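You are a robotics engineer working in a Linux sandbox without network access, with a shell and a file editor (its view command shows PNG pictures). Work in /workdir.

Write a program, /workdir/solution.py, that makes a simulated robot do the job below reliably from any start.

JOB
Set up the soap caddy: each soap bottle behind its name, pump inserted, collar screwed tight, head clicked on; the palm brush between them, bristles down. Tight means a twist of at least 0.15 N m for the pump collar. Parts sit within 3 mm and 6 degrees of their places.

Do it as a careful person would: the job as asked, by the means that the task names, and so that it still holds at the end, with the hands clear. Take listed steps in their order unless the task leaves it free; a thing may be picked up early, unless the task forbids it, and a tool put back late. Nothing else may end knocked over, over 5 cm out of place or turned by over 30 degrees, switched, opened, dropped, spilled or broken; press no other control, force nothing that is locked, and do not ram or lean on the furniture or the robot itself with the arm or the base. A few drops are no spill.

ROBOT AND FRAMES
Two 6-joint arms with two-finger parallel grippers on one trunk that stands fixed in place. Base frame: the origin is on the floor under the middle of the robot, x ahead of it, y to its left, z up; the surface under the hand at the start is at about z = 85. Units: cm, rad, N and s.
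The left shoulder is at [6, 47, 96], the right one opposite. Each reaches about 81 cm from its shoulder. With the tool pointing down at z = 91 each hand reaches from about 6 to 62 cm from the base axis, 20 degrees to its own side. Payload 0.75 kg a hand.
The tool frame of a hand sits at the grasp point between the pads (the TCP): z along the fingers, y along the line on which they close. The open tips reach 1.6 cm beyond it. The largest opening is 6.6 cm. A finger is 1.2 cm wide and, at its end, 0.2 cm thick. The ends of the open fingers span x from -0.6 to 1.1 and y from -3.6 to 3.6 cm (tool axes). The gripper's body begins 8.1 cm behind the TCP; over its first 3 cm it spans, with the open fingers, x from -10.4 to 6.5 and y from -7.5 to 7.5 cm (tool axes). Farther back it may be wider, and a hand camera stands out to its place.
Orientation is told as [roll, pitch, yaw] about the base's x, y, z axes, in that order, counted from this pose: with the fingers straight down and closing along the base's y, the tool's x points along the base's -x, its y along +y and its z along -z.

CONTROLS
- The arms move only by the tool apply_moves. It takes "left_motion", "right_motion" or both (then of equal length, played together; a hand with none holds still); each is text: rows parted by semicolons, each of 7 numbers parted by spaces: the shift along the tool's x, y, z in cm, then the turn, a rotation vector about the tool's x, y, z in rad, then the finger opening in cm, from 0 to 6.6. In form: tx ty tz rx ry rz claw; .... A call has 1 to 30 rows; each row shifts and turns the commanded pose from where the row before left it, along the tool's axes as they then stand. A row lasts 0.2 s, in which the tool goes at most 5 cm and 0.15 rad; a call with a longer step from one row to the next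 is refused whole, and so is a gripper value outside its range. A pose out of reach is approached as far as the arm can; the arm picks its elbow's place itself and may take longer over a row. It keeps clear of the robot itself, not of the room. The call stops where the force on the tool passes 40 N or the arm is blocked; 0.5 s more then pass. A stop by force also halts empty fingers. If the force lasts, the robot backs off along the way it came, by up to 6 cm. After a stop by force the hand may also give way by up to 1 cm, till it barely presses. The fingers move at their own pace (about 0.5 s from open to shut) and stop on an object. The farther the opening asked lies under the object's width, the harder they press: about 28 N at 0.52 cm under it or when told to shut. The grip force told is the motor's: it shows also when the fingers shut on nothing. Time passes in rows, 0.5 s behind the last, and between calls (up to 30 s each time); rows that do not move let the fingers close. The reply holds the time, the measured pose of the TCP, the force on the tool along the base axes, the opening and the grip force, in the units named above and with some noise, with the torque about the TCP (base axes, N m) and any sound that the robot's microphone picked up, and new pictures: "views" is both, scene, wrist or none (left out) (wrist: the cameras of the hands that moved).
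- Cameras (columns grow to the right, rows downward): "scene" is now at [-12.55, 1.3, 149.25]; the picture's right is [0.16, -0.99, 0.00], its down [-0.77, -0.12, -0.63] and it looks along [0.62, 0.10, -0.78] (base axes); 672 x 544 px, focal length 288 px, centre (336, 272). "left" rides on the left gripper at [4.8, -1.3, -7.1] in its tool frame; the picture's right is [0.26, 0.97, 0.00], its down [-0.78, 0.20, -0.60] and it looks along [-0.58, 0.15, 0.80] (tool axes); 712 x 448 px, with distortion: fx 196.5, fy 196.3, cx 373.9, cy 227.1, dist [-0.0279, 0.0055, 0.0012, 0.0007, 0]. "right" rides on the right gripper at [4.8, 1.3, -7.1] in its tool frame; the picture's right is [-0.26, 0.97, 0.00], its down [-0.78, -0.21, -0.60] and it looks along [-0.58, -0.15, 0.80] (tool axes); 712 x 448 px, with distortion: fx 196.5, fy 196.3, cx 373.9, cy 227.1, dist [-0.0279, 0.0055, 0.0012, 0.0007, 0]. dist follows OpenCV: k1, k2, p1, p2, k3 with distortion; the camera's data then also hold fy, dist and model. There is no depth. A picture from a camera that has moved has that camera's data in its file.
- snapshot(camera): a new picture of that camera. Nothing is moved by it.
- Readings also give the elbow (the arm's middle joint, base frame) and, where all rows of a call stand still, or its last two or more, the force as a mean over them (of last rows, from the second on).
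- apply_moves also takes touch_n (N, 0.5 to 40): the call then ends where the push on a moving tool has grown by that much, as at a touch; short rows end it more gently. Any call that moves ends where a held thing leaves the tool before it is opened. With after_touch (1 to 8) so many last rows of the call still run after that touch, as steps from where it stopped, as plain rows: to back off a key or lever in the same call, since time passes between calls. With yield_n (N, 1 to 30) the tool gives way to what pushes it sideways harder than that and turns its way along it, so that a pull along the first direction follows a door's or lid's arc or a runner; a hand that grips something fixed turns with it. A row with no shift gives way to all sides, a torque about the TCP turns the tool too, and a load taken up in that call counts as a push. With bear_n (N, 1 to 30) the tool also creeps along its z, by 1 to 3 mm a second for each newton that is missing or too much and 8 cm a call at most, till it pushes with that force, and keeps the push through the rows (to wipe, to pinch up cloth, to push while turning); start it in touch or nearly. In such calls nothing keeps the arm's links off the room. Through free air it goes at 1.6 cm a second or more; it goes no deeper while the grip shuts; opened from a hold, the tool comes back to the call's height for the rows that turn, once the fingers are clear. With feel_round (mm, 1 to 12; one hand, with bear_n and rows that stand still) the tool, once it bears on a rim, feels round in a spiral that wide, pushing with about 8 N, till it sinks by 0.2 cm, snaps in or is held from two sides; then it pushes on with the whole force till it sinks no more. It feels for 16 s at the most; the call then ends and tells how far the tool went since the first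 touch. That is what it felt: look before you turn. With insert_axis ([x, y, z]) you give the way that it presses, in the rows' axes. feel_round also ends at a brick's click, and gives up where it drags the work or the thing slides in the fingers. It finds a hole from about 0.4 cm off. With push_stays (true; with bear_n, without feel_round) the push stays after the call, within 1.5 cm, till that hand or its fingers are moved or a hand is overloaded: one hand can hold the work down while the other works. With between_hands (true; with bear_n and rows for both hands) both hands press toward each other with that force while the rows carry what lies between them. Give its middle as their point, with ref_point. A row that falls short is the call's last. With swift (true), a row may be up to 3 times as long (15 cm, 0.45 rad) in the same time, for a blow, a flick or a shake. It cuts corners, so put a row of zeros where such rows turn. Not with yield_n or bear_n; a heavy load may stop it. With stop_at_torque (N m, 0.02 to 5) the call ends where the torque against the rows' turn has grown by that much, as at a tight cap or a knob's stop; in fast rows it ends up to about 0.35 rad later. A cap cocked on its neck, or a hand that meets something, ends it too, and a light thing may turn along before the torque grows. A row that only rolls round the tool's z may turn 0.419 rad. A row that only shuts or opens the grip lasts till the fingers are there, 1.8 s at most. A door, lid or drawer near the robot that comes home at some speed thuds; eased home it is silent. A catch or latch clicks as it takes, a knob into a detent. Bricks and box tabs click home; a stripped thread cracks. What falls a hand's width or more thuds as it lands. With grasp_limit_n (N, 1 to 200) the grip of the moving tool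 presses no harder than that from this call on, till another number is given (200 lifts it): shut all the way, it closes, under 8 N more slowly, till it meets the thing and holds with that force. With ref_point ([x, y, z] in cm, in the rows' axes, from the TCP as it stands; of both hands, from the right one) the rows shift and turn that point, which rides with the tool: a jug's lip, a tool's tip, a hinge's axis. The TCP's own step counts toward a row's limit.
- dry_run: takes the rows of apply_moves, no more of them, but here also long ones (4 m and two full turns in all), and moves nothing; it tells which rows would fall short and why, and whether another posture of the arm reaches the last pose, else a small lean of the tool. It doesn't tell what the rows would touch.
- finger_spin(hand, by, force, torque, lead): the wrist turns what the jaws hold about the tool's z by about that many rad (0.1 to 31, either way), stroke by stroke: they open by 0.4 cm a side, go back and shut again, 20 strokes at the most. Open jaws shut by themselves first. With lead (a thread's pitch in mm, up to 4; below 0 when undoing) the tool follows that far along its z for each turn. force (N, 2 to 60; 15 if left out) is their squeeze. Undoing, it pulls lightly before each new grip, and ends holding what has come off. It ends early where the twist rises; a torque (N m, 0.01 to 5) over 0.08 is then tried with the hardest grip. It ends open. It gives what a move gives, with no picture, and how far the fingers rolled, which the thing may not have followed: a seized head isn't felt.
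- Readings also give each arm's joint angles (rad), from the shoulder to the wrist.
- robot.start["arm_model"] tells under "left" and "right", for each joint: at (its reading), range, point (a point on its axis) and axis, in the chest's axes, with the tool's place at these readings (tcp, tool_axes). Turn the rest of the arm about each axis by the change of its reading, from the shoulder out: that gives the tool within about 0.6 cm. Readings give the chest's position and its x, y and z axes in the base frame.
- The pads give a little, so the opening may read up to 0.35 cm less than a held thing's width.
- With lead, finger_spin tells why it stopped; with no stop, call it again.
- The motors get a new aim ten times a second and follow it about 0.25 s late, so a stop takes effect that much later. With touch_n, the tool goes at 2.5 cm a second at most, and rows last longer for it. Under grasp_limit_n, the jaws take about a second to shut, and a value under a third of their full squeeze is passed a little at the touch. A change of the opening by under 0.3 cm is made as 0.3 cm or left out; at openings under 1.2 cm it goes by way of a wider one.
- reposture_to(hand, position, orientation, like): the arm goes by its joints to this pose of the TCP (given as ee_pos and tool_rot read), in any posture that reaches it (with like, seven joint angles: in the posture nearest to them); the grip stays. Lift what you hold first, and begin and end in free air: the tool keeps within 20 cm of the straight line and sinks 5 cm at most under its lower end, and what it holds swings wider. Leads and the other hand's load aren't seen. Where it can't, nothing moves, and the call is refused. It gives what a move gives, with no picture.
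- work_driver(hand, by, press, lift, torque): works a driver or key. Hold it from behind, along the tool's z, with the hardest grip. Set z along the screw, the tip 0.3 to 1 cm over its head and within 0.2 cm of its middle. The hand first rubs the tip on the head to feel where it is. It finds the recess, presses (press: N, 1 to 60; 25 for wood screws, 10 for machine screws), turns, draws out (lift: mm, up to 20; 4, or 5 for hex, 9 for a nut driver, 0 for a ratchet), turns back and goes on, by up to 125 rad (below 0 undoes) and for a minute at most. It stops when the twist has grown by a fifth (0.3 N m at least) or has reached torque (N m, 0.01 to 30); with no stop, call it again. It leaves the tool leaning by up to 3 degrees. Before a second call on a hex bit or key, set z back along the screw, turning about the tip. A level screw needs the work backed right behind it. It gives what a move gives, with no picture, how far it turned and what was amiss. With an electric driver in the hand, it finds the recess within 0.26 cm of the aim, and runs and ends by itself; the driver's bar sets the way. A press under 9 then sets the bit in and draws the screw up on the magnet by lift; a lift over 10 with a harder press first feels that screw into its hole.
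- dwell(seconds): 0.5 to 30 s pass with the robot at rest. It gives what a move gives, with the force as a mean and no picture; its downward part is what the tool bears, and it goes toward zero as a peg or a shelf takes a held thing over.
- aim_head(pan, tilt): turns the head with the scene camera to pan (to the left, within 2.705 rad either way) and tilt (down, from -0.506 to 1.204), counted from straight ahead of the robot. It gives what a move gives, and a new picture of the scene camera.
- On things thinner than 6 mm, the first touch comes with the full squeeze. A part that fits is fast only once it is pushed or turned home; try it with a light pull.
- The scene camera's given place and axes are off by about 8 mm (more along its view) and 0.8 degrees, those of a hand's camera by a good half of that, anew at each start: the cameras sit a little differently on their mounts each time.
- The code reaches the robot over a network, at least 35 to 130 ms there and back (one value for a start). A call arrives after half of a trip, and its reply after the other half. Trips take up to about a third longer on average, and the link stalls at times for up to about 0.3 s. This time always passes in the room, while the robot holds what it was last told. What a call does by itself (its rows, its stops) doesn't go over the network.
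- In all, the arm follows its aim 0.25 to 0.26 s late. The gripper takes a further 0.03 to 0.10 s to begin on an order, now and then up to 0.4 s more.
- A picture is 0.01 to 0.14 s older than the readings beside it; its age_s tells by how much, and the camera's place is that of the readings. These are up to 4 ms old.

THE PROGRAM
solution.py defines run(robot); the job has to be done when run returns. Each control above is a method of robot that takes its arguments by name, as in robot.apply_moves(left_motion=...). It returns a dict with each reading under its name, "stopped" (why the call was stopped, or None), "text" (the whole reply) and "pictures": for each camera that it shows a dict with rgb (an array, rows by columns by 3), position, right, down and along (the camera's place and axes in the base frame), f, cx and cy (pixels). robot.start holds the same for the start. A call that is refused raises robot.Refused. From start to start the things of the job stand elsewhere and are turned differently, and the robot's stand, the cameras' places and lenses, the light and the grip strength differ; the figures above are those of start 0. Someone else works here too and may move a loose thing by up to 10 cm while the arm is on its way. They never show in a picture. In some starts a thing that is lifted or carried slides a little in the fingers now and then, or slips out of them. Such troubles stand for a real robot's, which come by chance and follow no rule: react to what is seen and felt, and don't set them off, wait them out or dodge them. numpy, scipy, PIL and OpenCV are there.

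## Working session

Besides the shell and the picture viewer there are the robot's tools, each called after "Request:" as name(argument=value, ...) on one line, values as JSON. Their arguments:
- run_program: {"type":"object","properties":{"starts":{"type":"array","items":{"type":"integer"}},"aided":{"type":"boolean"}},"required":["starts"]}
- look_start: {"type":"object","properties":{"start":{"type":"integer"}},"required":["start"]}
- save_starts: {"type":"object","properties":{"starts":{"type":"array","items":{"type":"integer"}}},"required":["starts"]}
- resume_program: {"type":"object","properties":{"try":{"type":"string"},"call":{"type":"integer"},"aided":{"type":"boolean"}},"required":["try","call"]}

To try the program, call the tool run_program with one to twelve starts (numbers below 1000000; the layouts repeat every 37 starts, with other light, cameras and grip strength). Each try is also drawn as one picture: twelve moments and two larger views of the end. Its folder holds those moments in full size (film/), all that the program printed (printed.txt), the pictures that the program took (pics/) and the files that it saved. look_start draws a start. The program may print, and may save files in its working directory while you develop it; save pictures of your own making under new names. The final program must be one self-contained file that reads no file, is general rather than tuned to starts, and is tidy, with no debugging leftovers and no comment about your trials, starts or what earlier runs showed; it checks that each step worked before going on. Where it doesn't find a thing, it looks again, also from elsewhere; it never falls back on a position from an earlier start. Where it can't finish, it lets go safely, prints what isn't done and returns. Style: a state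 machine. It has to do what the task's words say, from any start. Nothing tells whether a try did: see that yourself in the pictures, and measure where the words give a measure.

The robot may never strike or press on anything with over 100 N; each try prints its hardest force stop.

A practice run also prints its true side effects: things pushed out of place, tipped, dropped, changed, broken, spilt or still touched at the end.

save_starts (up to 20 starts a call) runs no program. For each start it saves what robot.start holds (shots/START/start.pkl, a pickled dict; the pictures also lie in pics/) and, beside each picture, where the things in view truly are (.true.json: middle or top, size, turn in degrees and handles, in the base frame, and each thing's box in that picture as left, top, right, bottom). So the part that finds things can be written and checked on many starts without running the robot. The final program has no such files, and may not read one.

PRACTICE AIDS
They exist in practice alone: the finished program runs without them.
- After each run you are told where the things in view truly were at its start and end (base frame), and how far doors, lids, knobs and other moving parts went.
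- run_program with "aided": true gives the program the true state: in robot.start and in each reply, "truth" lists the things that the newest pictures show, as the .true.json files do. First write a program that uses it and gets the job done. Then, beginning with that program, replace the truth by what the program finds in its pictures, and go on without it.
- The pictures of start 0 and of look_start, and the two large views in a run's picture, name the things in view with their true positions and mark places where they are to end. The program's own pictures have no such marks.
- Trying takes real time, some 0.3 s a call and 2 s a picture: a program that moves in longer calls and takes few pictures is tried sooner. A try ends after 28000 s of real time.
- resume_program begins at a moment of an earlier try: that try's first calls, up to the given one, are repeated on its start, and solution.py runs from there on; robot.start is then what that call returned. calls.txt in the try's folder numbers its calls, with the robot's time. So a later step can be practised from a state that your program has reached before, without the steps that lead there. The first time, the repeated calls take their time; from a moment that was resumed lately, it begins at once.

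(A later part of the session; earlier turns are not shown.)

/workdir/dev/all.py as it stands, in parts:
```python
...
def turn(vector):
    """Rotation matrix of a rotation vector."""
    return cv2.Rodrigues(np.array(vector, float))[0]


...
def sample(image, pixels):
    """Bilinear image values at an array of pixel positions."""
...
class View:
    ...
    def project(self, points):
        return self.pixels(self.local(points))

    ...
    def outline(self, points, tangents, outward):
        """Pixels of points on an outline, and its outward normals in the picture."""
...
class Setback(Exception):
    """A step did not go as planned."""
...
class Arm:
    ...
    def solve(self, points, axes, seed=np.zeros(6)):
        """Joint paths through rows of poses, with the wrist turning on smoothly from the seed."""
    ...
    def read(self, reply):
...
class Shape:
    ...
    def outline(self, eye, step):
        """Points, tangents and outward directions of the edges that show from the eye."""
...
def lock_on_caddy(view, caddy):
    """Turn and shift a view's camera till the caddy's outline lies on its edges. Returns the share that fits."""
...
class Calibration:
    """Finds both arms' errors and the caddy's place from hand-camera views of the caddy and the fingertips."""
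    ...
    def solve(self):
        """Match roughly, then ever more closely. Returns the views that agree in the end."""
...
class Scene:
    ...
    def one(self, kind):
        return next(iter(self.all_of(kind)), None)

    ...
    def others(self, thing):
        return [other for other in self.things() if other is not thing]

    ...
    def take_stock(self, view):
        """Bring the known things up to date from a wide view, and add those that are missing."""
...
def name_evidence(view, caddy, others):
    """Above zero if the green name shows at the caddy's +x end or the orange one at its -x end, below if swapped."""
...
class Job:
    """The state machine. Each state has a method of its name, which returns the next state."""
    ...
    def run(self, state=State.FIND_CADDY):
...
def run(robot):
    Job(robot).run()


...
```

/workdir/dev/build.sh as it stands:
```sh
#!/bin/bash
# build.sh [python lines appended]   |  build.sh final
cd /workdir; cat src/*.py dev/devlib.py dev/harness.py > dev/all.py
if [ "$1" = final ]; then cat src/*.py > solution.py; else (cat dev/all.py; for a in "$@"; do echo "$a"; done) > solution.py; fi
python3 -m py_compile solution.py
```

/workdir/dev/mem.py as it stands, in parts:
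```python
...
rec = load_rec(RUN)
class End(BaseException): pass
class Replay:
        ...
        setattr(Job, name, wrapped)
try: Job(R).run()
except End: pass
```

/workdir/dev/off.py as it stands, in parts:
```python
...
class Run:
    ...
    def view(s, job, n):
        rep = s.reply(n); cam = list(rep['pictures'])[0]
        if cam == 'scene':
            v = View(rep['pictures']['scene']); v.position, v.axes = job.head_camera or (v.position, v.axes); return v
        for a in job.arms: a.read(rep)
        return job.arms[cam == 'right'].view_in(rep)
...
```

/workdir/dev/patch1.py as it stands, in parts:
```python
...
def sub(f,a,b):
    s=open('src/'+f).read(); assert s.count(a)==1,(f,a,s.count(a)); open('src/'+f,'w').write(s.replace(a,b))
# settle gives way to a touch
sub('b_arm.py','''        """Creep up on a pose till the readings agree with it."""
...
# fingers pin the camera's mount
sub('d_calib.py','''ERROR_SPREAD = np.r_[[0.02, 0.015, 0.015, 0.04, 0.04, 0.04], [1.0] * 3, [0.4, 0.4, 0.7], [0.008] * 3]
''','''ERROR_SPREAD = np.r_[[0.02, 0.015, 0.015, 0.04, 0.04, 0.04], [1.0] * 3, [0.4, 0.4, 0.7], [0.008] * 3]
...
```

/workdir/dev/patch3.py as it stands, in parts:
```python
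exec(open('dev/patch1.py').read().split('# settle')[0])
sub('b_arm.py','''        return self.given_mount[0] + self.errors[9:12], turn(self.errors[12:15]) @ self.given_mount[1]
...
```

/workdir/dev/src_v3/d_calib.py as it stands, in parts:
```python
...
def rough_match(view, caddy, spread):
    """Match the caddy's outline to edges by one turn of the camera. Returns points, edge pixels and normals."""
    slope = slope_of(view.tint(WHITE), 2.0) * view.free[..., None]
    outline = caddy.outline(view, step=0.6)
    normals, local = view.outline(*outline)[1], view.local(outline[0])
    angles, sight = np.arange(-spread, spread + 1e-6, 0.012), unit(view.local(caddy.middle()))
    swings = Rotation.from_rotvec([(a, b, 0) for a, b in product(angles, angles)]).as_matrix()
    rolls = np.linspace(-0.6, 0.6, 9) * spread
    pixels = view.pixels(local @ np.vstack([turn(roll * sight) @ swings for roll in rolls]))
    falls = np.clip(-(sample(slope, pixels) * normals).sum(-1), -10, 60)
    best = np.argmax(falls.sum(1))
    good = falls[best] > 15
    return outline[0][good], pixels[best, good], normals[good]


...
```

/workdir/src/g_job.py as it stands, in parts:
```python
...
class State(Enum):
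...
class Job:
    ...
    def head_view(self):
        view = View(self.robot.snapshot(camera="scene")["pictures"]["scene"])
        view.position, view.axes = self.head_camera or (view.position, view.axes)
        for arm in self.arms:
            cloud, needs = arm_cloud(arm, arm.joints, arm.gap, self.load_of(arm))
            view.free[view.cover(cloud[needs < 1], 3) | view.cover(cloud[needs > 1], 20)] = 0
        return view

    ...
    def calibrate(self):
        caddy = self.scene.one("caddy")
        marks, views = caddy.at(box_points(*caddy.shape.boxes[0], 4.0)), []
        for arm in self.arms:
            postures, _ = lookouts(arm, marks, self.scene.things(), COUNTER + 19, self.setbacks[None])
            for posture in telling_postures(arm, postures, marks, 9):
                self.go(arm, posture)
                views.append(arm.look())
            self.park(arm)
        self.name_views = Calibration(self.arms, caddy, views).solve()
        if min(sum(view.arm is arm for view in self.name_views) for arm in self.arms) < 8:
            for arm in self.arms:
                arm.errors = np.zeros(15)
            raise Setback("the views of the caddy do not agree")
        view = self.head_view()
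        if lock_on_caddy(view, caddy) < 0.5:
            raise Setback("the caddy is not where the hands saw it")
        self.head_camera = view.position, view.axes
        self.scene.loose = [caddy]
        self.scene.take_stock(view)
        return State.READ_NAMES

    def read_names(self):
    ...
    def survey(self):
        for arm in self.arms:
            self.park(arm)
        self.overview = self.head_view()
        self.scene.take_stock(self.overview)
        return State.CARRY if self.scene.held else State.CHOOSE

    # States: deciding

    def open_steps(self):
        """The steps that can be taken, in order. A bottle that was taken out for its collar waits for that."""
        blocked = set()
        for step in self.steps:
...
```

```bash
cd /workdir && cat > dev/patch4.py <<'EOF'
exec(open('dev/patch1.py').read().split('# settle')[0])
sub('d_calib.py', '''    rolls = np.linspace(-0.6, 0.6, 9) * spread
    pixels = view.pixels(local @ np.vstack([turn(roll * sight) @ swings for roll in rolls]))
    falls = np.clip(-(sample(slope, pixels) * normals).sum(-1), -10, 60)
    best = np.argmax(falls.sum(1))
    good = falls[best] > 15
    return outline[0][good], pixels[best, good], normals[good]
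''', '''
    def best_match(rotations):
        pixels = view.pixels(local @ rotations)
        falls = np.clip(-(sample(slope, pixels) * normals).sum(-1), -10, 60)
        best = np.argmax(falls.sum(1))
        return falls[best].sum(), falls[best] > 15, pixels[best]

    batches = (turn(roll * spread * sight) @ batch for roll in np.linspace(-0.6, 0.6, 9)
               for batch in np.array_split(swings, 4))
    _, good, edges = max(map(best_match, batches), key=first_item)
    return outline[0][good], edges[good], normals[good]
''')
EOF
head -12 dev/patch1.py; grep -n "name_views" src/*.py; sed -n 1,140p src/f_scene.py
```

```text
import re
def sub(f,a,b):
    s=open('src/'+f).read(); assert s.count(a)==1,(f,a,s.count(a)); open('src/'+f,'w').write(s.replace(a,b))
# settle gives way to a touch
sub('b_arm.py','''        """Creep up on a pose till the readings agree with it."""
        for _ in range(tries):
            at, at_axes = self.pose()
''','''        """Creep up on a pose till the readings agree with it, but stay above whatever holds the tool up."""
        for _ in range(tries):
            at, at_axes = self.pose()
            if self.force[2] > TOUCH:
                point = np.r_[point[:2], max(point[2], at[2] + height)]
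src/g_job.py:69:        self.head_camera, self.overview, self.name_views = None, None, []
src/g_job.py:267:        self.name_views = Calibration(self.arms, caddy, views).solve()
src/g_job.py:268:        if min(sum(view.arm is arm for view in self.name_views) for arm in self.arms) < 8:
src/g_job.py:282:        votes = [name_evidence(view, caddy, self.scene.others(caddy)) for view in self.name_views]


# ---------------------------------------------------------------- what is on the counter

STOCK = {"caddy": 1, "stand": 1, "dish bottle": 1, "hand bottle": 1, "brush": 1, "collar": 2, "head": 2, "insert": 2,
         "scrubber": 1}
WORK_MIDDLE, WORK_EXTENT = np.array([51.5, 8.0, COUNTER]), (24.5, 53.0)
UPRIGHT_YAWS = {"caddy": range(40, 141, 5), "stand": range(0, 180, 10), "head": range(0, 360, 20),
                "scrubber": range(0, 180, 10)}
LEAST_SCORE = {"caddy": 0.52, "stand": 0.45, "dish bottle": 0.45, "hand bottle": 0.35, "brush": 0.35,
               "collar": 0.6, "head": 0.62, "insert": 0.55, "scrubber": 0.4}
# The ways in which a part comes to rest when it falls: how far it is tipped, and how it is rolled about its axis.
RESTING = {"dish bottle": [(0, 0), (90, 0)], "hand bottle": [(0, 0), (90, 0)], "brush": [(0, 0), (95, 0), (180, 0)],
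           "insert": [(84, 0), (105, 0), (66, 0), (180, 0)], "collar": [(0, 0), (90, 0), (180, 0)],
           "head": [(0, 0), (90, 77), (90, -77), (180, 0)]}
STAND_HOLES = [(-2.8, 0, 0.9), (2.8, 0, 0.9)]
HOLE_SPACING = 7.5
# Where an insert may lodge: the holes, the level and the point of its axis that meet there, and how far it is tipped.
LODGING = {"stand": ((-2.8, 2.8), 9.4, 5.7, (0.2, 0.32, 0.44, 0.56, 0.68)),
           "caddy": ((-HOLE_SPACING, 0, HOLE_SPACING), 2.3, 9.7, (1.94, 2.08))}
# How far a thing may shift along, and turn about, three axes when it is fitted to pictures.
ANYHOW = (0.6, 0.6, 0.3, 0.06, 0.06, 0.15)
ON_COUNTER = (0.8, 0.8, 0.08, 0, 0, 0.15)
IN_SEAT = (0.25, 0.25, 0.08, 0.004, 0.004, 0)
JUST_SEATED = (0.15, 0.15, 0.2, 0.02, 0.02, 0.05)
IN_FINGERS = (0.1, 0.03, 0.25, 0.02, 0.1, 0.04)
SWUNG = (0.25, 0.25, 0.25, 0.05, 0.1, 0.05)
GOOD_SHARE = 0.42
DARK, COUNTER_THICKNESS = 105, 3.0


def upright_poses(kind, spot):
    return [Thing(kind, spot, about_z(np.radians(yaw))) for yaw in UPRIGHT_YAWS.get(kind, [0])]


def resting_poses(kind, spot):
    """For each way of resting, the poses in which a fallen thing may lie over a spot."""
    for tip, roll in np.radians(RESTING[kind]):
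        yaws = np.radians(range(0, 360, 12)) if np.sin(tip) > 0.1 or kind == "head" else [0.0]
        poses = [Thing(kind, spot, about_z(yaw) @ about_y(tip) @ about_z(roll), True) for yaw in yaws]
        yield [pose.moved(spot - np.r_[pose.middle()[:2], pose.lowest()]) for pose in poses]


def lodged_poses(ledge):
    """The poses in which an insert may lodge in a free hole: askew in its stand, or top first in the caddy."""
    holes, level, pivot, tips = LODGING[ledge.kind]
    inserts = [Thing("insert", ledge.at([x, 0, level - pivot]), fallen=True) for x in holes
               if all(abs(part.seat[0] - x) > 1.5 for part in ledge.carries)]
    return [insert.moved(rotation=about_z(yaw) @ about_y(tip), pivot=pivot)
            for insert, yaw, tip in product(inserts, np.radians(range(0, 360, 10)), tips)]


def fit_held(thing, view, axes, pivot):
    """Fit a thing that may have sunk or swung in the fingers. Returns a share that favours rest, and the pose."""
    frame = np.c_[cross(axes[:, 1], UP), axes[:, 1], UP]
    results = [(fit(thing, [view], (), np.zeros(6), reaches=(2,))[0] + 0.18, thing)]
    for sunk, swing in product((0.0, 0.4, 0.9), (0.0, -0.15, 0.15)) if results[0][0] < 1 else ():
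        start = thing.moved(-sunk * UP, turn(swing * axes[:, 1]), pivot)
        share, pose = fit(start, [view], (), IN_FINGERS, frame, pivot, narrowing(9))
        results.append((share - 0.6 * angle_between(pose.axes, thing.axes), pose))
    return max(results, key=first_item)


class Place(NamedTuple):
    """Where a part's foot goes: a point of the thing that takes it, or a spot on the counter, with its axes there."""
    base: Thing
    point: np.ndarray
    attitude: np.ndarray = np.eye(3)

    def foot(self):
        return self.base.at(self.point) if self.base else self.point


class Scene:
    """The things that rest on the counter, what they carry, the thing in a hand, and parts that have to be sought."""

    def __init__(self):
        self.loose, self.held, self.missing = [], None, []

    def things(self, without=None):
        left_out = without.family() if without else []
        return [thing for root in self.loose for thing in root.family() if thing not in left_out]

    def all_of(self, kind):
        roots = self.loose + self.missing + ([self.held] if self.held else [])
        return [thing for root in roots for thing in root.family() if thing.kind == kind]

    def one(self, kind):
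        return next(iter(self.all_of(kind)), None)

    def lineage(self, thing):
        """The things that carry a thing, from the counter up, and the thing itself."""
        return [carrier for carrier in self.things() if thing in carrier.family()]

    def remove(self, thing):
        carriers = self.lineage(thing)
        (carriers[-2].carries if len(carriers) > 1 else self.loose).remove(thing)

    def lose(self, part):
        """Note that a part has to be sought, starting from where it was last."""
        if part is self.held:
            self.held = None
        else:
            self.remove(part)
        self.missing.append(part)
        part.set_aside, part.unseen = False, 0

    def regain(self, part, pose, seats):
        """Note where a missing part is. It has fallen unless it stands in one of the seats or on the counter."""
        part.place(pose.foot, pose.axes)
        self.missing.remove(part)
        for seat in seats:
            if norm(part.foot - seat.foot()) < 1.0 and part.tilt() < 0.2:
                return seat.base.take(part, seat.point)
        part.fallen = bool(part.tilt() > 0.2 or part.foot[2] > COUNTER + 1)
        if not part.fallen:
            part.straighten(part.foot)
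        self.loose.append(part)

    def others(self, thing):
        return [other for other in self.things() if other is not thing]

    def match(self, thing, view, radius):
        """Search round a thing's place. Returns the best score, the pose there, and how much of it should show."""
        wide = radius > 5
        free = uncovered(view, self.things(thing) if wide else self.others(thing))
        expected = (sample(free, view.project(thing.outline(view)[0])) > 0.5).mean()
        if thing.kind == "head":
            turns = np.radians(range(-180, 180, 20))
        elif len(thing.shape.boxes) or thing.tilt() > 0.5:
            turns = np.radians(range(-48, 49, 6) if wide else range(-12, 13, 4))
        else:
            turns = [0.0]
        found = search(view, free, [thing.moved(rotation=about_z(angle)) for angle in turns], (radius, radius))
        return (*(found[0] if found else (0.0, thing)), expected)

    def discover(self, kind, view):
        """Add the unknown things of a kind that stand upright in a view. Inserts come with their stand."""
        missing = STOCK[kind] - len(self.all_of(kind))
        if missing <= 0 or kind == "insert":
```

```bash
cd /workdir && cat >> dev/patch4.py <<'EOF'
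sub('g_job.py', 'self.head_camera, self.overview, self.name_views = None, None, []', 'self.head_camera, self.overview, self.name_votes = None, None, []')
sub('g_job.py', '''        self.name_views = Calibration(self.arms, caddy, views).solve()
        if min(sum(view.arm is arm for view in self.name_views) for arm in self.arms) < 8:
''', '''        views = Calibration(self.arms, caddy, views).solve()
        if min(sum(view.arm is arm for view in views) for arm in self.arms) < 8:
''')
sub('g_job.py', '''        view = self.head_view()
        if lock_on_caddy(view, caddy) < 0.5:
            raise Setback("the caddy is not where the hands saw it")
        self.head_camera = view.position, view.axes
        self.scene.loose = [caddy]
        self.scene.take_stock(view)
        return State.READ_NAMES
''', '''        overview = self.head_view()
        if lock_on_caddy(overview, caddy) < 0.5:
            raise Setback("the caddy is not where the hands saw it")
        self.head_camera = overview.position, overview.axes
        self.scene.loose = [caddy]
        self.scene.take_stock(overview)
        self.name_votes = [name_evidence(view, caddy, self.scene.others(caddy)) for view in views]
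        return State.READ_NAMES
''')
sub('g_job.py', '''        caddy = self.scene.one("caddy")
        votes = [name_evidence(view, caddy, self.scene.others(caddy)) for view in self.name_views]
''', '''        caddy, votes = self.scene.one("caddy"), self.name_votes
''')
EOF
python3 dev/patch4.py && python3 dev/mem.py runs/054_start1050 100 2>&1 | tail -40; grep -n "^def search" -A48 src/*.py | cut -d- -f3- | head -80
```

```text
base (101, 101)
3 FIND_CADDY (131, 236) 8.3 s
43 CALIBRATE (246, 360) 14.8 s
43 READ_NAMES (246, 246) 0.0 s
44 SURVEY (246, 246) 0.6 s
44 CHOOSE (246, 246) 0.0 s
44 PLAN (246, 246) 0.1 s
55 PICK (246, 246) 1.0 s
59 CARRY (246, 246) 0.4 s
79 SEAT (246, 246) 0.3 s
84 LET_GO (246, 246) 0.3 s
86 SURVEY (246, 246) 0.6 s
86 CHOOSE (246, 246) 0.0 s
86 PLAN (246, 246) 0.5 s
99 PICK (246, 246) 2.3 s
diverged 100
100 CARRY (246, 246) 0.0 s
src/c_things.py:305:def search(view, free, trials, extent):
    """Shift trial poses of a thing over a level range. Returns scored poses, best first, that don't overlap."""
    shape, distance = trials[0].shape, norm(trials[0].middle() - view.position)
    pixel = distance / view.focal[0]
    step = max(min(0.4, max(extent) / 15), shape.radius / 12 * min(1, max(extent) / 4), 1.3 * pixel)
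    shifts = np.array(list(product(*(step * np.arange(-(size // step), size // step + 1) for size in extent), [0])))
    like, blur, edgewise = view.likeness(shape.colour), max(0.7, 0.5 * step / pixel), trials[0].fallen
    field, body = (view.grain(0.6 * blur) if edgewise else -slope_of(like, blur)) * free[..., None], like * free
    found = []
    for trial in trials:
        points, _, outward = trial.outline(view)
        core = (points - 0.3 * outward)[::max(1, len(points) // 14)]
        fill = sample(body, view.project(core + shifts[:, None])).mean(1)
        hopeful, fill = shifts[fill > 0.2], fill[fill > 0.2]
        tiles = np.round(hopeful / (distance / (3 if edgewise else 6))) @ [1000, 1, 0]
        for tile in np.unique(tiles):
            group = hopeful[tiles == tile]
            outline = trial.moved(group.mean(0)).outline(view, step=max(2.5 * pixel, shape.radius / 10))
            if len(outline[0]) < 6:
                continue
            pixels = view.project(outline[0] + (group - group.mean(0))[:, None])
            normals = view.outline(*outline)[1]
            falls = (sample(field, pixels) * (doubled(*normals.T) if edgewise else normals)).sum(-1)
            scores = 0.8 * np.clip(falls, -0.5, 0.9).mean(1) + 0.2 * fill[tiles == tile]
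            found += [(scores[k], trial, group[k]) for k in np.argsort(-scores)[:25]]
    best = []
    for score, trial, shift in sorted(found, key=lambda entry: -entry[0])[:1500]:
        if len(best) < 6 and all(norm(trial.middle() + shift - other.middle()) > 3.0 for _, other in best):
            best.append((float(score), trial.moved(shift)))
    return best


def support(thing, views, others):
    """How well the views bear a pose out, from 0 to 1: by its edges, its colour, and how much of it they show."""
    edges, colours, shown = [], [], []
    for view in views:
        outline = in_picture(view, thing.outline(view, others, 0.15))
        pixels, normals = view.outline(*outline)
        misses = np.linalg.norm(find_edges(view.colour, pixels, normals, 3, True)[0] - pixels, axis=1)
        edges.append((sample(view.grain(0.3), pixels) * doubled(*normals.T)).sum(1) * robust_weights(misses, 1.5))
        inside = view.project(outline[0] - thing.shape.rim * outline[2])
        colours.append(sample(view.likeness(thing.shape.colour), inside))
        shown.append(min(1.0, 4 * len(pixels) / len(thing.outline(view, (), 0.15)[0])))
    edge, colour = (np.concatenate(values).sum() / max(1, sum(map(len, values))) for values in (edges, colours))
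    return edge * ramp(colour, 0.0, 0.4) * min(1.0, 1.4 * np.mean(shown))


def narrowing(first):
    """How many pixels away edges are sought, round by round."""
```

```bash
cd /workdir && cat > dev/mem2.py <<'EOF'
s = open('/workdir/dev/mem.py').read().replace("try: Job(R).run()", '''
tracemalloc.start()
PEAK = {}
STACK = []
def watch(owner, name):
    old = getattr(owner, name) if isinstance(owner, type) else owner[name]
    def new(*a, **k):
        cur, pk = tracemalloc.get_traced_memory()
        for f in STACK: f[1] = max(f[1], pk)
        tracemalloc.reset_peak(); STACK.append([cur, cur])
        try: return old(*a, **k)
        finally:
            pk = tracemalloc.get_traced_memory()[1]
            for f in STACK: f[1] = max(f[1], pk)
            c, p = STACK.pop(); PEAK[name] = max(PEAK.get(name, (0, 0)), ((p - c) >> 20, c >> 20))
    setattr(owner, name, new) if isinstance(owner, type) else owner.__setitem__(name, new)
import types
for n in 'search lookouts rough_match lock_on_fingers telling_postures plan_route plan_views_near plan_approach name_evidence fit'.split(): watch(globals(), n)
for n in 'identify take_stock locate free_spots'.split(): watch(Scene, n)
try: Job(R).run()''') + "\nprint(PEAK)"
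exec(s)
EOF
python3 dev/mem2.py runs/054_start1050 110 2>&1 | tail -14; grep -n "^def lookouts" -A32 src/e_plan.py;  grep -n "^def in_view" -A22 src/*.py | cut -d- -f3-
```

```text
44 CHOOSE (252, 252) 0.0 s
44 PLAN (252, 252) 0.3 s
55 PICK (252, 252) 2.5 s
59 CARRY (252, 252) 1.0 s
79 SEAT (252, 252) 0.7 s
84 LET_GO (252, 252) 0.5 s
86 SURVEY (252, 252) 1.5 s
86 CHOOSE (252, 252) 0.0 s
86 PLAN (252, 252) 1.3 s
99 PICK (252, 252) 5.6 s
105 CARRY (252, 252) 1.8 s
diverged 110
110 SEAT (252, 252) 0.2 s
{'plan_route': (2, 29), 'search': (98, 142), 'take_stock': (106, 134), 'lookouts': (12, 57), 'telling_postures': (1, 57), 'lock_on_fingers': (5, 104), 'rough_match': (12, 123), 'name_evidence': (6, 142), 'plan_approach': (4, 29), 'plan_views_near': (9, 29), 'fit': (6, 38), 'locate': (6, 38)}
259:def lookouts(arm, marks, obstacles, floor, seed=0):
260-    """Random postures above a floor from which the camera sees most of the marks, and how much of them."""
261-    random, count = np.random.default_rng(seed), 6000
262-    points = marks.mean(0) * [1, 1, 0] + random.uniform([-24, -18, floor], [16, 18, floor + 9], (count, 3))
263-    axes = leaning(arm.heading_to(points) + random.uniform(-0.8, 0.8, count), random.uniform(0, 1.1, count),
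264-                   random.choice([0, 1, 2], count) * random.uniform(-1.6, 1.6, count))
265-    postures = arm.postures(points, axes)
266-    postures = postures[(arm.strain(postures) < 1.0) & (points[:, 0] > 20) & (np.abs(postures[:, 3]) < 1.3)]
267-    shares = in_view(arm, postures, marks).mean(-1)
268-    ample = np.flatnonzero(shares > 0.8 * shares.max(initial=0))[:400]
269-    postures, shares = postures[ample], shares[ample]
270-    cloud, needs = arm_cloud(arm, postures, OPEN)
271-    safe = (cloud[..., 2] - needs > floor - 3).all(1) & (cloud[..., 0] < FAR_LIMIT + 2).all(1) & (shares > 0)
272-    safe &= clearance(arm, postures, OPEN, obstacles) > 1.9
273-    return postures[safe], shares[safe]
274-
275-
276-def spread_out(arm, postures, spot, count):
277-    """Of the postures, the one that looks most steeply at a spot, and others that see it from far apart."""
278-    sights = unit(arm.camera_pose(postures)[0] - spot)
279-    chosen = [np.argmax(sights[:, 2])]
280-    while len(chosen) < count:
281-        chosen.append(np.argmin((sights @ sights[chosen].T).max(1) + (sights[:, 2] < 0.7)))
282-    return postures[np.unique(chosen)]
283-
284-
285-def lookout_behind(arm, marks, outward, obstacles):
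286-    """A posture from which the camera sees marks on a face that is turned away from the robot, or None."""
287-    random, count = np.random.default_rng(0), 4000
288-    sights = np.outer(random.uniform(5, 15, count), outward) + random.uniform([0, -9, 14], [0, 9, 22], (count, 3))
289-    cameras = marks.mean(0) + sights
290-    axes = leaning(arm.heading_to(cameras) + random.uniform(-0.7, 0.7, count), random.uniform(0, 1.1, count),
291-                   random.uniform(-3.0, 3.0, count))
src/e_plan.py:143:def in_view(arm, joints, points):
    """Which of the points the hand's camera would see past the fingers and their load."""
    position, axes = arm.camera_pose(joints)
    local = (points - position[..., None, :]) @ axes
    return (sample(arm.lens.free, arm.lens.pixels(local)) > 0.99) & (local[..., 2] > 3)


def plan_approach(arm, thing, hold, obstacles, rise, picking):
    """The best way for a hand to come to a thing, or leave it, while the thing can rise straight up."""
    (points, axes), grip = hold.spun(SPINS).tool_on(thing), hold.grip
    best = Approach(np.inf, arm, hold, 0.0, UP)
    for aways in (-axes[..., 2], np.tile(UP, (len(SPINS), 1))):
        shifts = np.stack([back * BACK_OFF * aways + up * rise * UP
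                           for back, up in ((1, 0), (0.4, 0), (0, 0), (0, 0.5), (0, 1))], 1)
        paths = arm.solve(points[:, None] + shifts, np.repeat(axes[:, None], 5, 1))
        costs = path_strain(arm, paths) + 0.6 * np.abs(paths[:, 2, 3]) + 0.3 * (paths[:, 2, 5] / np.pi) ** 2
        # What is laid down is easier to take again with its top toward the robot.
        costs += 5 * ramp(hold.spun(SPINS).top[:, 0], 0.0, 0.8)
        if picking:
            position, camera = arm.camera_pose(paths[:, :2])
            sight = np.einsum("nki,nkij->nkj", thing.on_axis(grip.height) - position, camera)
            costs += 3 * ramp((sight[..., 1] / sight[..., 2]).min(1), -0.7, -1.0)
            shut = finger_points(grip.width + 1.2) @ inverse(axes) + points[:, None]
```

```bash
cd /workdir && python3 - <<'EOF'
exec(open('dev/patch1.py').read().split('# settle')[0])
sub('c_things.py', '''        fill = sample(body, view.project(core + shifts[:, None])).mean(1)
''', '''        fill = np.concatenate([sample(body, view.project(core + batch[:, None])).mean(1)
                               for batch in np.array_split(shifts, 1 + len(shifts) // 2000)])
''')
EOF
python3 dev/mem2.py runs/054_start1050 60 2>&1 | tail -14;  python3 dev/mem.py runs/054_start1050 700 2>&1 | awk '{print}' | sort -t, -k2 -n | tail -5
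```

```text
base (101, 101)
3 FIND_CADDY (137, 156) 20.8 s
43 CALIBRATE (253, 283) 29.4 s
43 READ_NAMES (253, 253) 0.0 s
44 SURVEY (253, 253) 1.7 s
44 CHOOSE (253, 253) 0.0 s
44 PLAN (253, 253) 0.3 s
55 PICK (253, 253) 2.4 s
59 CARRY (253, 253) 0.7 s
diverged 60
60 SEAT (253, 253) 0.0 s
{'plan_route': (1, 92), 'search': (19, 137), 'take_stock': (23, 134), 'lookouts': (12, 57), 'telling_postures': (1, 57), 'lock_on_fingers': (5, 104), 'rough_match': (12, 123), 'name_evidence': (6, 142), 'plan_approach': (4, 29), 'plan_views_near': (9, 29), 'fit': (4, 42), 'locate': (4, 42)}
86 CHOOSE (247, 247) 0.0 s
86 PLAN (247, 247) 0.5 s
86 SURVEY (247, 247) 0.6 s
99 PICK (247, 247) 2.4 s
43 CALIBRATE (247, 277) 13.5 s
```

```bash
cd /workdir && ls runs/05[2-4]_*/job_*SEEK* 2>/dev/null | head -20; sed -n 140,300p src/f_scene.py
```

```text
runs/054_start1057/job_511.SEEK.pkl
        if missing <= 0 or kind == "insert":
            return
        found = search(view, uncovered(view, self.things()), upright_poses(kind, WORK_MIDDLE), WORK_EXTENT)
        found = [thing for score, thing in found if score > LEAST_SCORE[kind] and self.plausible(thing)]
        self.loose += found[:missing]
        if found and kind == "stand":
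            for hole in STAND_HOLES[:STOCK["insert"] - len(self.all_of("insert"))]:
                found[0].take(Thing("insert", hole), hole)

    def plausible(self, thing):
        """Whether a pose lies in the work area and cuts into no other thing."""
        within = (np.abs(thing.middle() - WORK_MIDDLE)[:2] < np.add(WORK_EXTENT, 1)).all()
        return within and all(other.distance(thing.surface(), 0.0).min() > -0.9 for other in self.things(thing))

    def take_stock(self, view):
        """Bring the known things up to date from a wide view, and add those that are missing."""
        for thing in sorted(self.loose, key=lambda thing: list(STOCK).index(thing.kind)):
            score, _, expected = self.match(thing, view, 1.6)
            if not thing.fallen and expected > 0.3 and score < 0.75 * expected * LEAST_SCORE[thing.kind]:
                score, pose, _ = self.match(thing, view, 12.0)
                if score > LEAST_SCORE[thing.kind] * (0.7 if thing.carries else 1.0):
                    thing.place(pose.foot, pose.axes)
                elif expected > 0.8 and not thing.carries and thing.kind != "caddy":
                    self.loose.remove(thing)
        for kind in STOCK:
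            self.discover(kind, view)

    def guesses(self, kind, view, spot, extent, ledge=None):
        """Scored poses in which a part may have come to rest round a spot, on the counter or on top of a ledge."""
        free, spot = uncovered(view, self.others(ledge)), np.r_[spot[:2], COUNTER]
        if ledge:
            top = ledge.at(ledge.shape.skin[ledge.shape.skin[:, 2] > ledge.shape.height - 0.1])
            free *= view.cover(np.vstack([top + shift for shift in circle(2.0, 3.0, np.arange(6.0))] + [top]), 2)
            spot[2] = top[0, 2]
        return [found for trials in resting_poses(kind, spot) for found in search(view, free, trials, extent)[:3]]

    def identify(self, part, views, spot, extent, seats):
        """Of a missing part's poses round a spot or in the seats: how well the best one is borne out, and that pose."""
        twin = deepcopy(part)
        others = self.things() + twin.family()[1:]

        def rating(pose):
            twin.place(pose.foot, pose.axes)
            return support(pose, views, others)

        def settled(pose, spread):
            twin.place(pose.foot, pose.axes)
            return fit(pose, views, others, spread)[1]

        def likeliest(trials, count, spread):
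            return [settled(trial, spread) for trial in sorted(trials, key=rating, reverse=True)[:count]]

        ledges = [thing for thing in self.loose if thing.kind in LODGING
                  and norm((thing.foot - spot)[:2]) < thing.shape.radius + extent]
        poses = [pose for view, ledge in product(views, [None] + ledges)
                 for _, pose in self.guesses(part.kind, view, spot, (extent, extent), ledge)]
        lying = likeliest(poses, 12, ANYHOW)
        lying += likeliest([pose.moved(rotation=turn(np.pi * pose.axes[:, 0])) for pose in lying[:4]], 4, ANYHOW)
        lodged = [pose for ledge in ledges if part.kind == "insert" for pose in lodged_poses(ledge)]
        seated = [pose for seat in seats for pose in upright_poses(part.kind, seat.foot())]
        # The more poses of a sort there are, the likelier it is that one of them fits by chance.
        odds = [(-0.1 * (pose.lowest() > COUNTER + 2), pose) for pose in lying if self.plausible(pose)]
        odds += [(0.0, pose) for pose in likeliest(lodged, 3, ANYHOW)]
        odds += [(0.1, pose) for pose in likeliest(seated, 6, IN_SEAT)]
        return max(((bonus + rating(pose) + 0.03 * pose.axes[:, 2] @ part.axes[:, 2], pose) for bonus, pose in odds),
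                   key=first_item, default=(0.0, part))

    def refine(self, thing, view):
        """Mend a thing's place a little by one more close view."""
        share, pose = fit(thing, [view], self.others(thing), (0.08, 0.08, 0.02, 0, 0, 0.002), reaches=(5, 3, 2, 2))
        if share > GOOD_SHARE:
            thing.place(pose.foot, pose.axes)

    def best_fit(self, thing, views, spread):
        """Fit a thing to the edges that lie close to its outline, and to those that lie farther off."""
        fits = [fit(thing, views, self.others(thing), spread, reaches=narrowing(first)) for first in (6, 18)]
        return max(fits, key=first_item)

    def locate(self, thing, views):
        """Fit a thing, and those that carry it, to close views. Returns whether it is there."""
        root, *carried = self.lineage(thing)
        share, pose = self.best_fit(root, views, ON_COUNTER)
        retries = (2.5, views, 0.7), (2.5, views[-1:], GOOD_SHARE), (12.0, views[-1:], GOOD_SHARE)
        for radius, recent, enough in retries:
            if share < enough:
                score, start, expected = self.match(root, views[-1], radius)
                if score > 0.2 and (expected > 0.3 or root is thing):
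                    other_share, other_pose = fit(start, recent, self.things(root), ON_COUNTER, reaches=narrowing(9))
                    if other_share > max(share + 0.08, GOOD_SHARE if radius < 5 else 0.6):
                        share, pose = other_share, other_pose
        for member, inner in zip([root] + carried, carried + [None]):
            if share > GOOD_SHARE * 0.8:
                member.place(pose.foot, pose.axes)
            if inner:
                share, pose = self.best_fit(inner, views, IN_SEAT)
        thing.unseen = 0 if share > GOOD_SHARE * 0.8 else thing.unseen + 1
        return not thing.unseen

    def free_spots(self, view, room, near):
        """Spots on the counter with bare room around them: first those that are roomy and near a point, well apart."""
        spots = np.array(list(product(range(33, 56), range(-42, 41), [COUNTER])))
        disc = np.vstack([circle(0, radius, np.linspace(0, 6.2, 20)) for radius in np.linspace(0.8, room, 4)])
        rooms = cKDTree(np.vstack([thing.surface()[:, :2] for thing in self.things()])).query(spots[:, :2])[0]
        # The counter's front is as dark as its top, so its edge is sought at its foot. Hands may reach over that edge.
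        inward = np.arange(0, 10.1, 0.5)
        foot = view.project(spots[:, None] - inward[:, None] * [1, 0, 0] - COUNTER_THICKNESS * UP)
        beyond = (sample(view.colour, foot).max(-1) > DARK) & (sample(uncovered(view, self.things()), foot) > 0.99)
        rooms = np.minimum(rooms, np.where(beyond, inward + 1.0, np.inf).min(1))
        dark = sample(view.colour, view.project(spots[:, None] + disc)).max((1, 2)) < DARK
        bare = dark & view.sees(spots) & (rooms > room)
        costs, chosen = np.linalg.norm(spots[:, :2] - near, axis=1) - 4 * np.minimum(rooms, 10), []
        for spot in spots[bare][np.argsort(costs[bare])]:
            if all(norm(spot - other) > 4 for other in chosen):
                chosen.append(spot)
        return chosen


NAMES_READ = 0.12


def name_evidence(view, caddy, others):
    """Above zero if the green name shows at the caddy's +x end or the orange one at its -x end, below if swapped."""
    eye, evidence = caddy.local(view.position), 0.0
    face, ratio = np.sign(eye[1]) * 3.5, np.log((view.colour[..., 0] + 4) / (view.colour[..., 1] + 4))
    free = uncovered(view, [other for other in others if norm(other.middle() - view.position) < norm(eye) + 5])
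    panel = np.array(list(product(np.arange(4.0, 10.6, 0.1), [face], np.linspace(1.0, 2.0, 5))))
    for end in (1, -1):
        patch = view.project(caddy.at(panel * [end, 1, 1]))
        lettered, seen = np.abs(panel[:, 0] - HOLE_SPACING) < 2.1, sample(free, patch) > 0.99
        facing = unit(eye - [end * HOLE_SPACING, face, 1.5])[1] * np.sign(face)
        if facing > 0.25 and seen[lettered].mean() > 0.6 and seen[~lettered].mean() > 0.3:
            tinge = sample(ratio, patch)[seen & lettered].mean() - np.median(sample(ratio, patch)[seen & ~lettered])
            evidence -= end * np.sign(tinge) * np.clip(abs(tinge) - 0.03, 0, 0.15)
    return evidence
```

```bash
cd /workdir && sed -i 's/^class End(BaseException): pass/class End(BaseException): pass\nclass Refused(Exception): pass/' dev/mem3.py && python3 dev/mem3.py
```

```text
Traceback (most recent call last):
  File "/workdir/dev/mem3.py", line 20, in <module>
    for a in job.arms: a.read(rec_reply(rec[511]))
                       ~~~~~~^^^^^^^^^^^^^^^^^^^^^
  File "<string>", line 353, in read
KeyError: 'left_finger_gap'
```

```bash
cd /workdir && sed -i '/^for a in job.arms: a.read/d' dev/mem3.py && python3 dev/mem3.py
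```

```text
(234, 234)
State.CHOOSE
538 (316, 348) 62.484774392
```

```bash
cd /workdir && bash dev/build.sh final && python3 dev/lint.py 2>&1 | tail -8; awk 'length > 120' solution.py | wc -l; cp solution.py dev/final_v4.py; rm -rf dev/src_v4; cp -r src dev/src_v4; md5sum solution.py; diff dev/final_v3.py solution.py
```

```text
unused local spread best_fit
unused local end read_names
unused local in_use spare_parts
unused local fallen_first plan
unused local hold lambda
unused local pivot gauge
unused local arm put_down
long [] lines 2366
0
f6cafcf44916cb5efe34153bb57627a3  solution.py
777c777,778
<         fill = sample(body, view.project(core + shifts[:, None])).mean(1)
---
>         fill = np.concatenate([sample(body, view.project(core + batch[:, None])).mean(1)
>                                for batch in np.array_split(shifts, 1 + len(shifts) // 2000)])
856,861c857,867
<     rolls = np.linspace(-0.6, 0.6, 9) * spread
<     pixels = view.pixels(local @ np.vstack([turn(roll * sight) @ swings for roll in rolls]))
<     falls = np.clip(-(sample(slope, pixels) * normals).sum(-1), -10, 60)
<     best = np.argmax(falls.sum(1))
<     good = falls[best] > 15
<     return outline[0][good], pixels[best, good], normals[good]
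---
> 
>     def best_match(rotations):
>         pixels = view.pixels(local @ rotations)
>         falls = np.clip(-(sample(slope, pixels) * normals).sum(-1), -10, 60)
>         best = np.argmax(falls.sum(1))
>         return falls[best].sum(), falls[best] > 15, pixels[best]
> 
>     batches = (turn(roll * spread * sight) @ batch for roll in np.linspace(-0.6, 0.6, 9)
>                for batch in np.array_split(swings, 4))
>     _, good, edges = max(map(best_match, batches), key=first_item)
>     return outline[0][good], edges[good], normals[good]
1674c1680
<         self.head_camera, self.overview, self.name_views = None, None, []
---
>         self.head_camera, self.overview, self.name_votes = None, None, []
1872,1873c1878,1879
<         self.name_views = Calibration(self.arms, caddy, views).solve()
<         if min(sum(view.arm is arm for view in self.name_views) for arm in self.arms) < 8:
---
>         views = Calibration(self.arms, caddy, views).solve()
>         if min(sum(view.arm is arm for view in views) for arm in self.arms) < 8:
1877,1878c1883,1884
<         view = self.head_view()
<         if lock_on_caddy(view, caddy) < 0.5:
---
>         overview = self.head_view()
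>         if lock_on_caddy(overview, caddy) < 0.5:
1880c1886
<         self.head_camera = view.position, view.axes
---
>         self.head_camera = overview.position, overview.axes
1882c1888,1889
<         self.scene.take_stock(view)
---
>         self.scene.take_stock(overview)
>         self.name_votes = [name_evidence(view, caddy, self.scene.others(caddy)) for view in views]
1886,1887c1893
<         caddy = self.scene.one("caddy")
<         votes = [name_evidence(view, caddy, self.scene.others(caddy)) for view in self.name_views]
---
>         caddy, votes = self.scene.one("caddy"), self.name_votes
```

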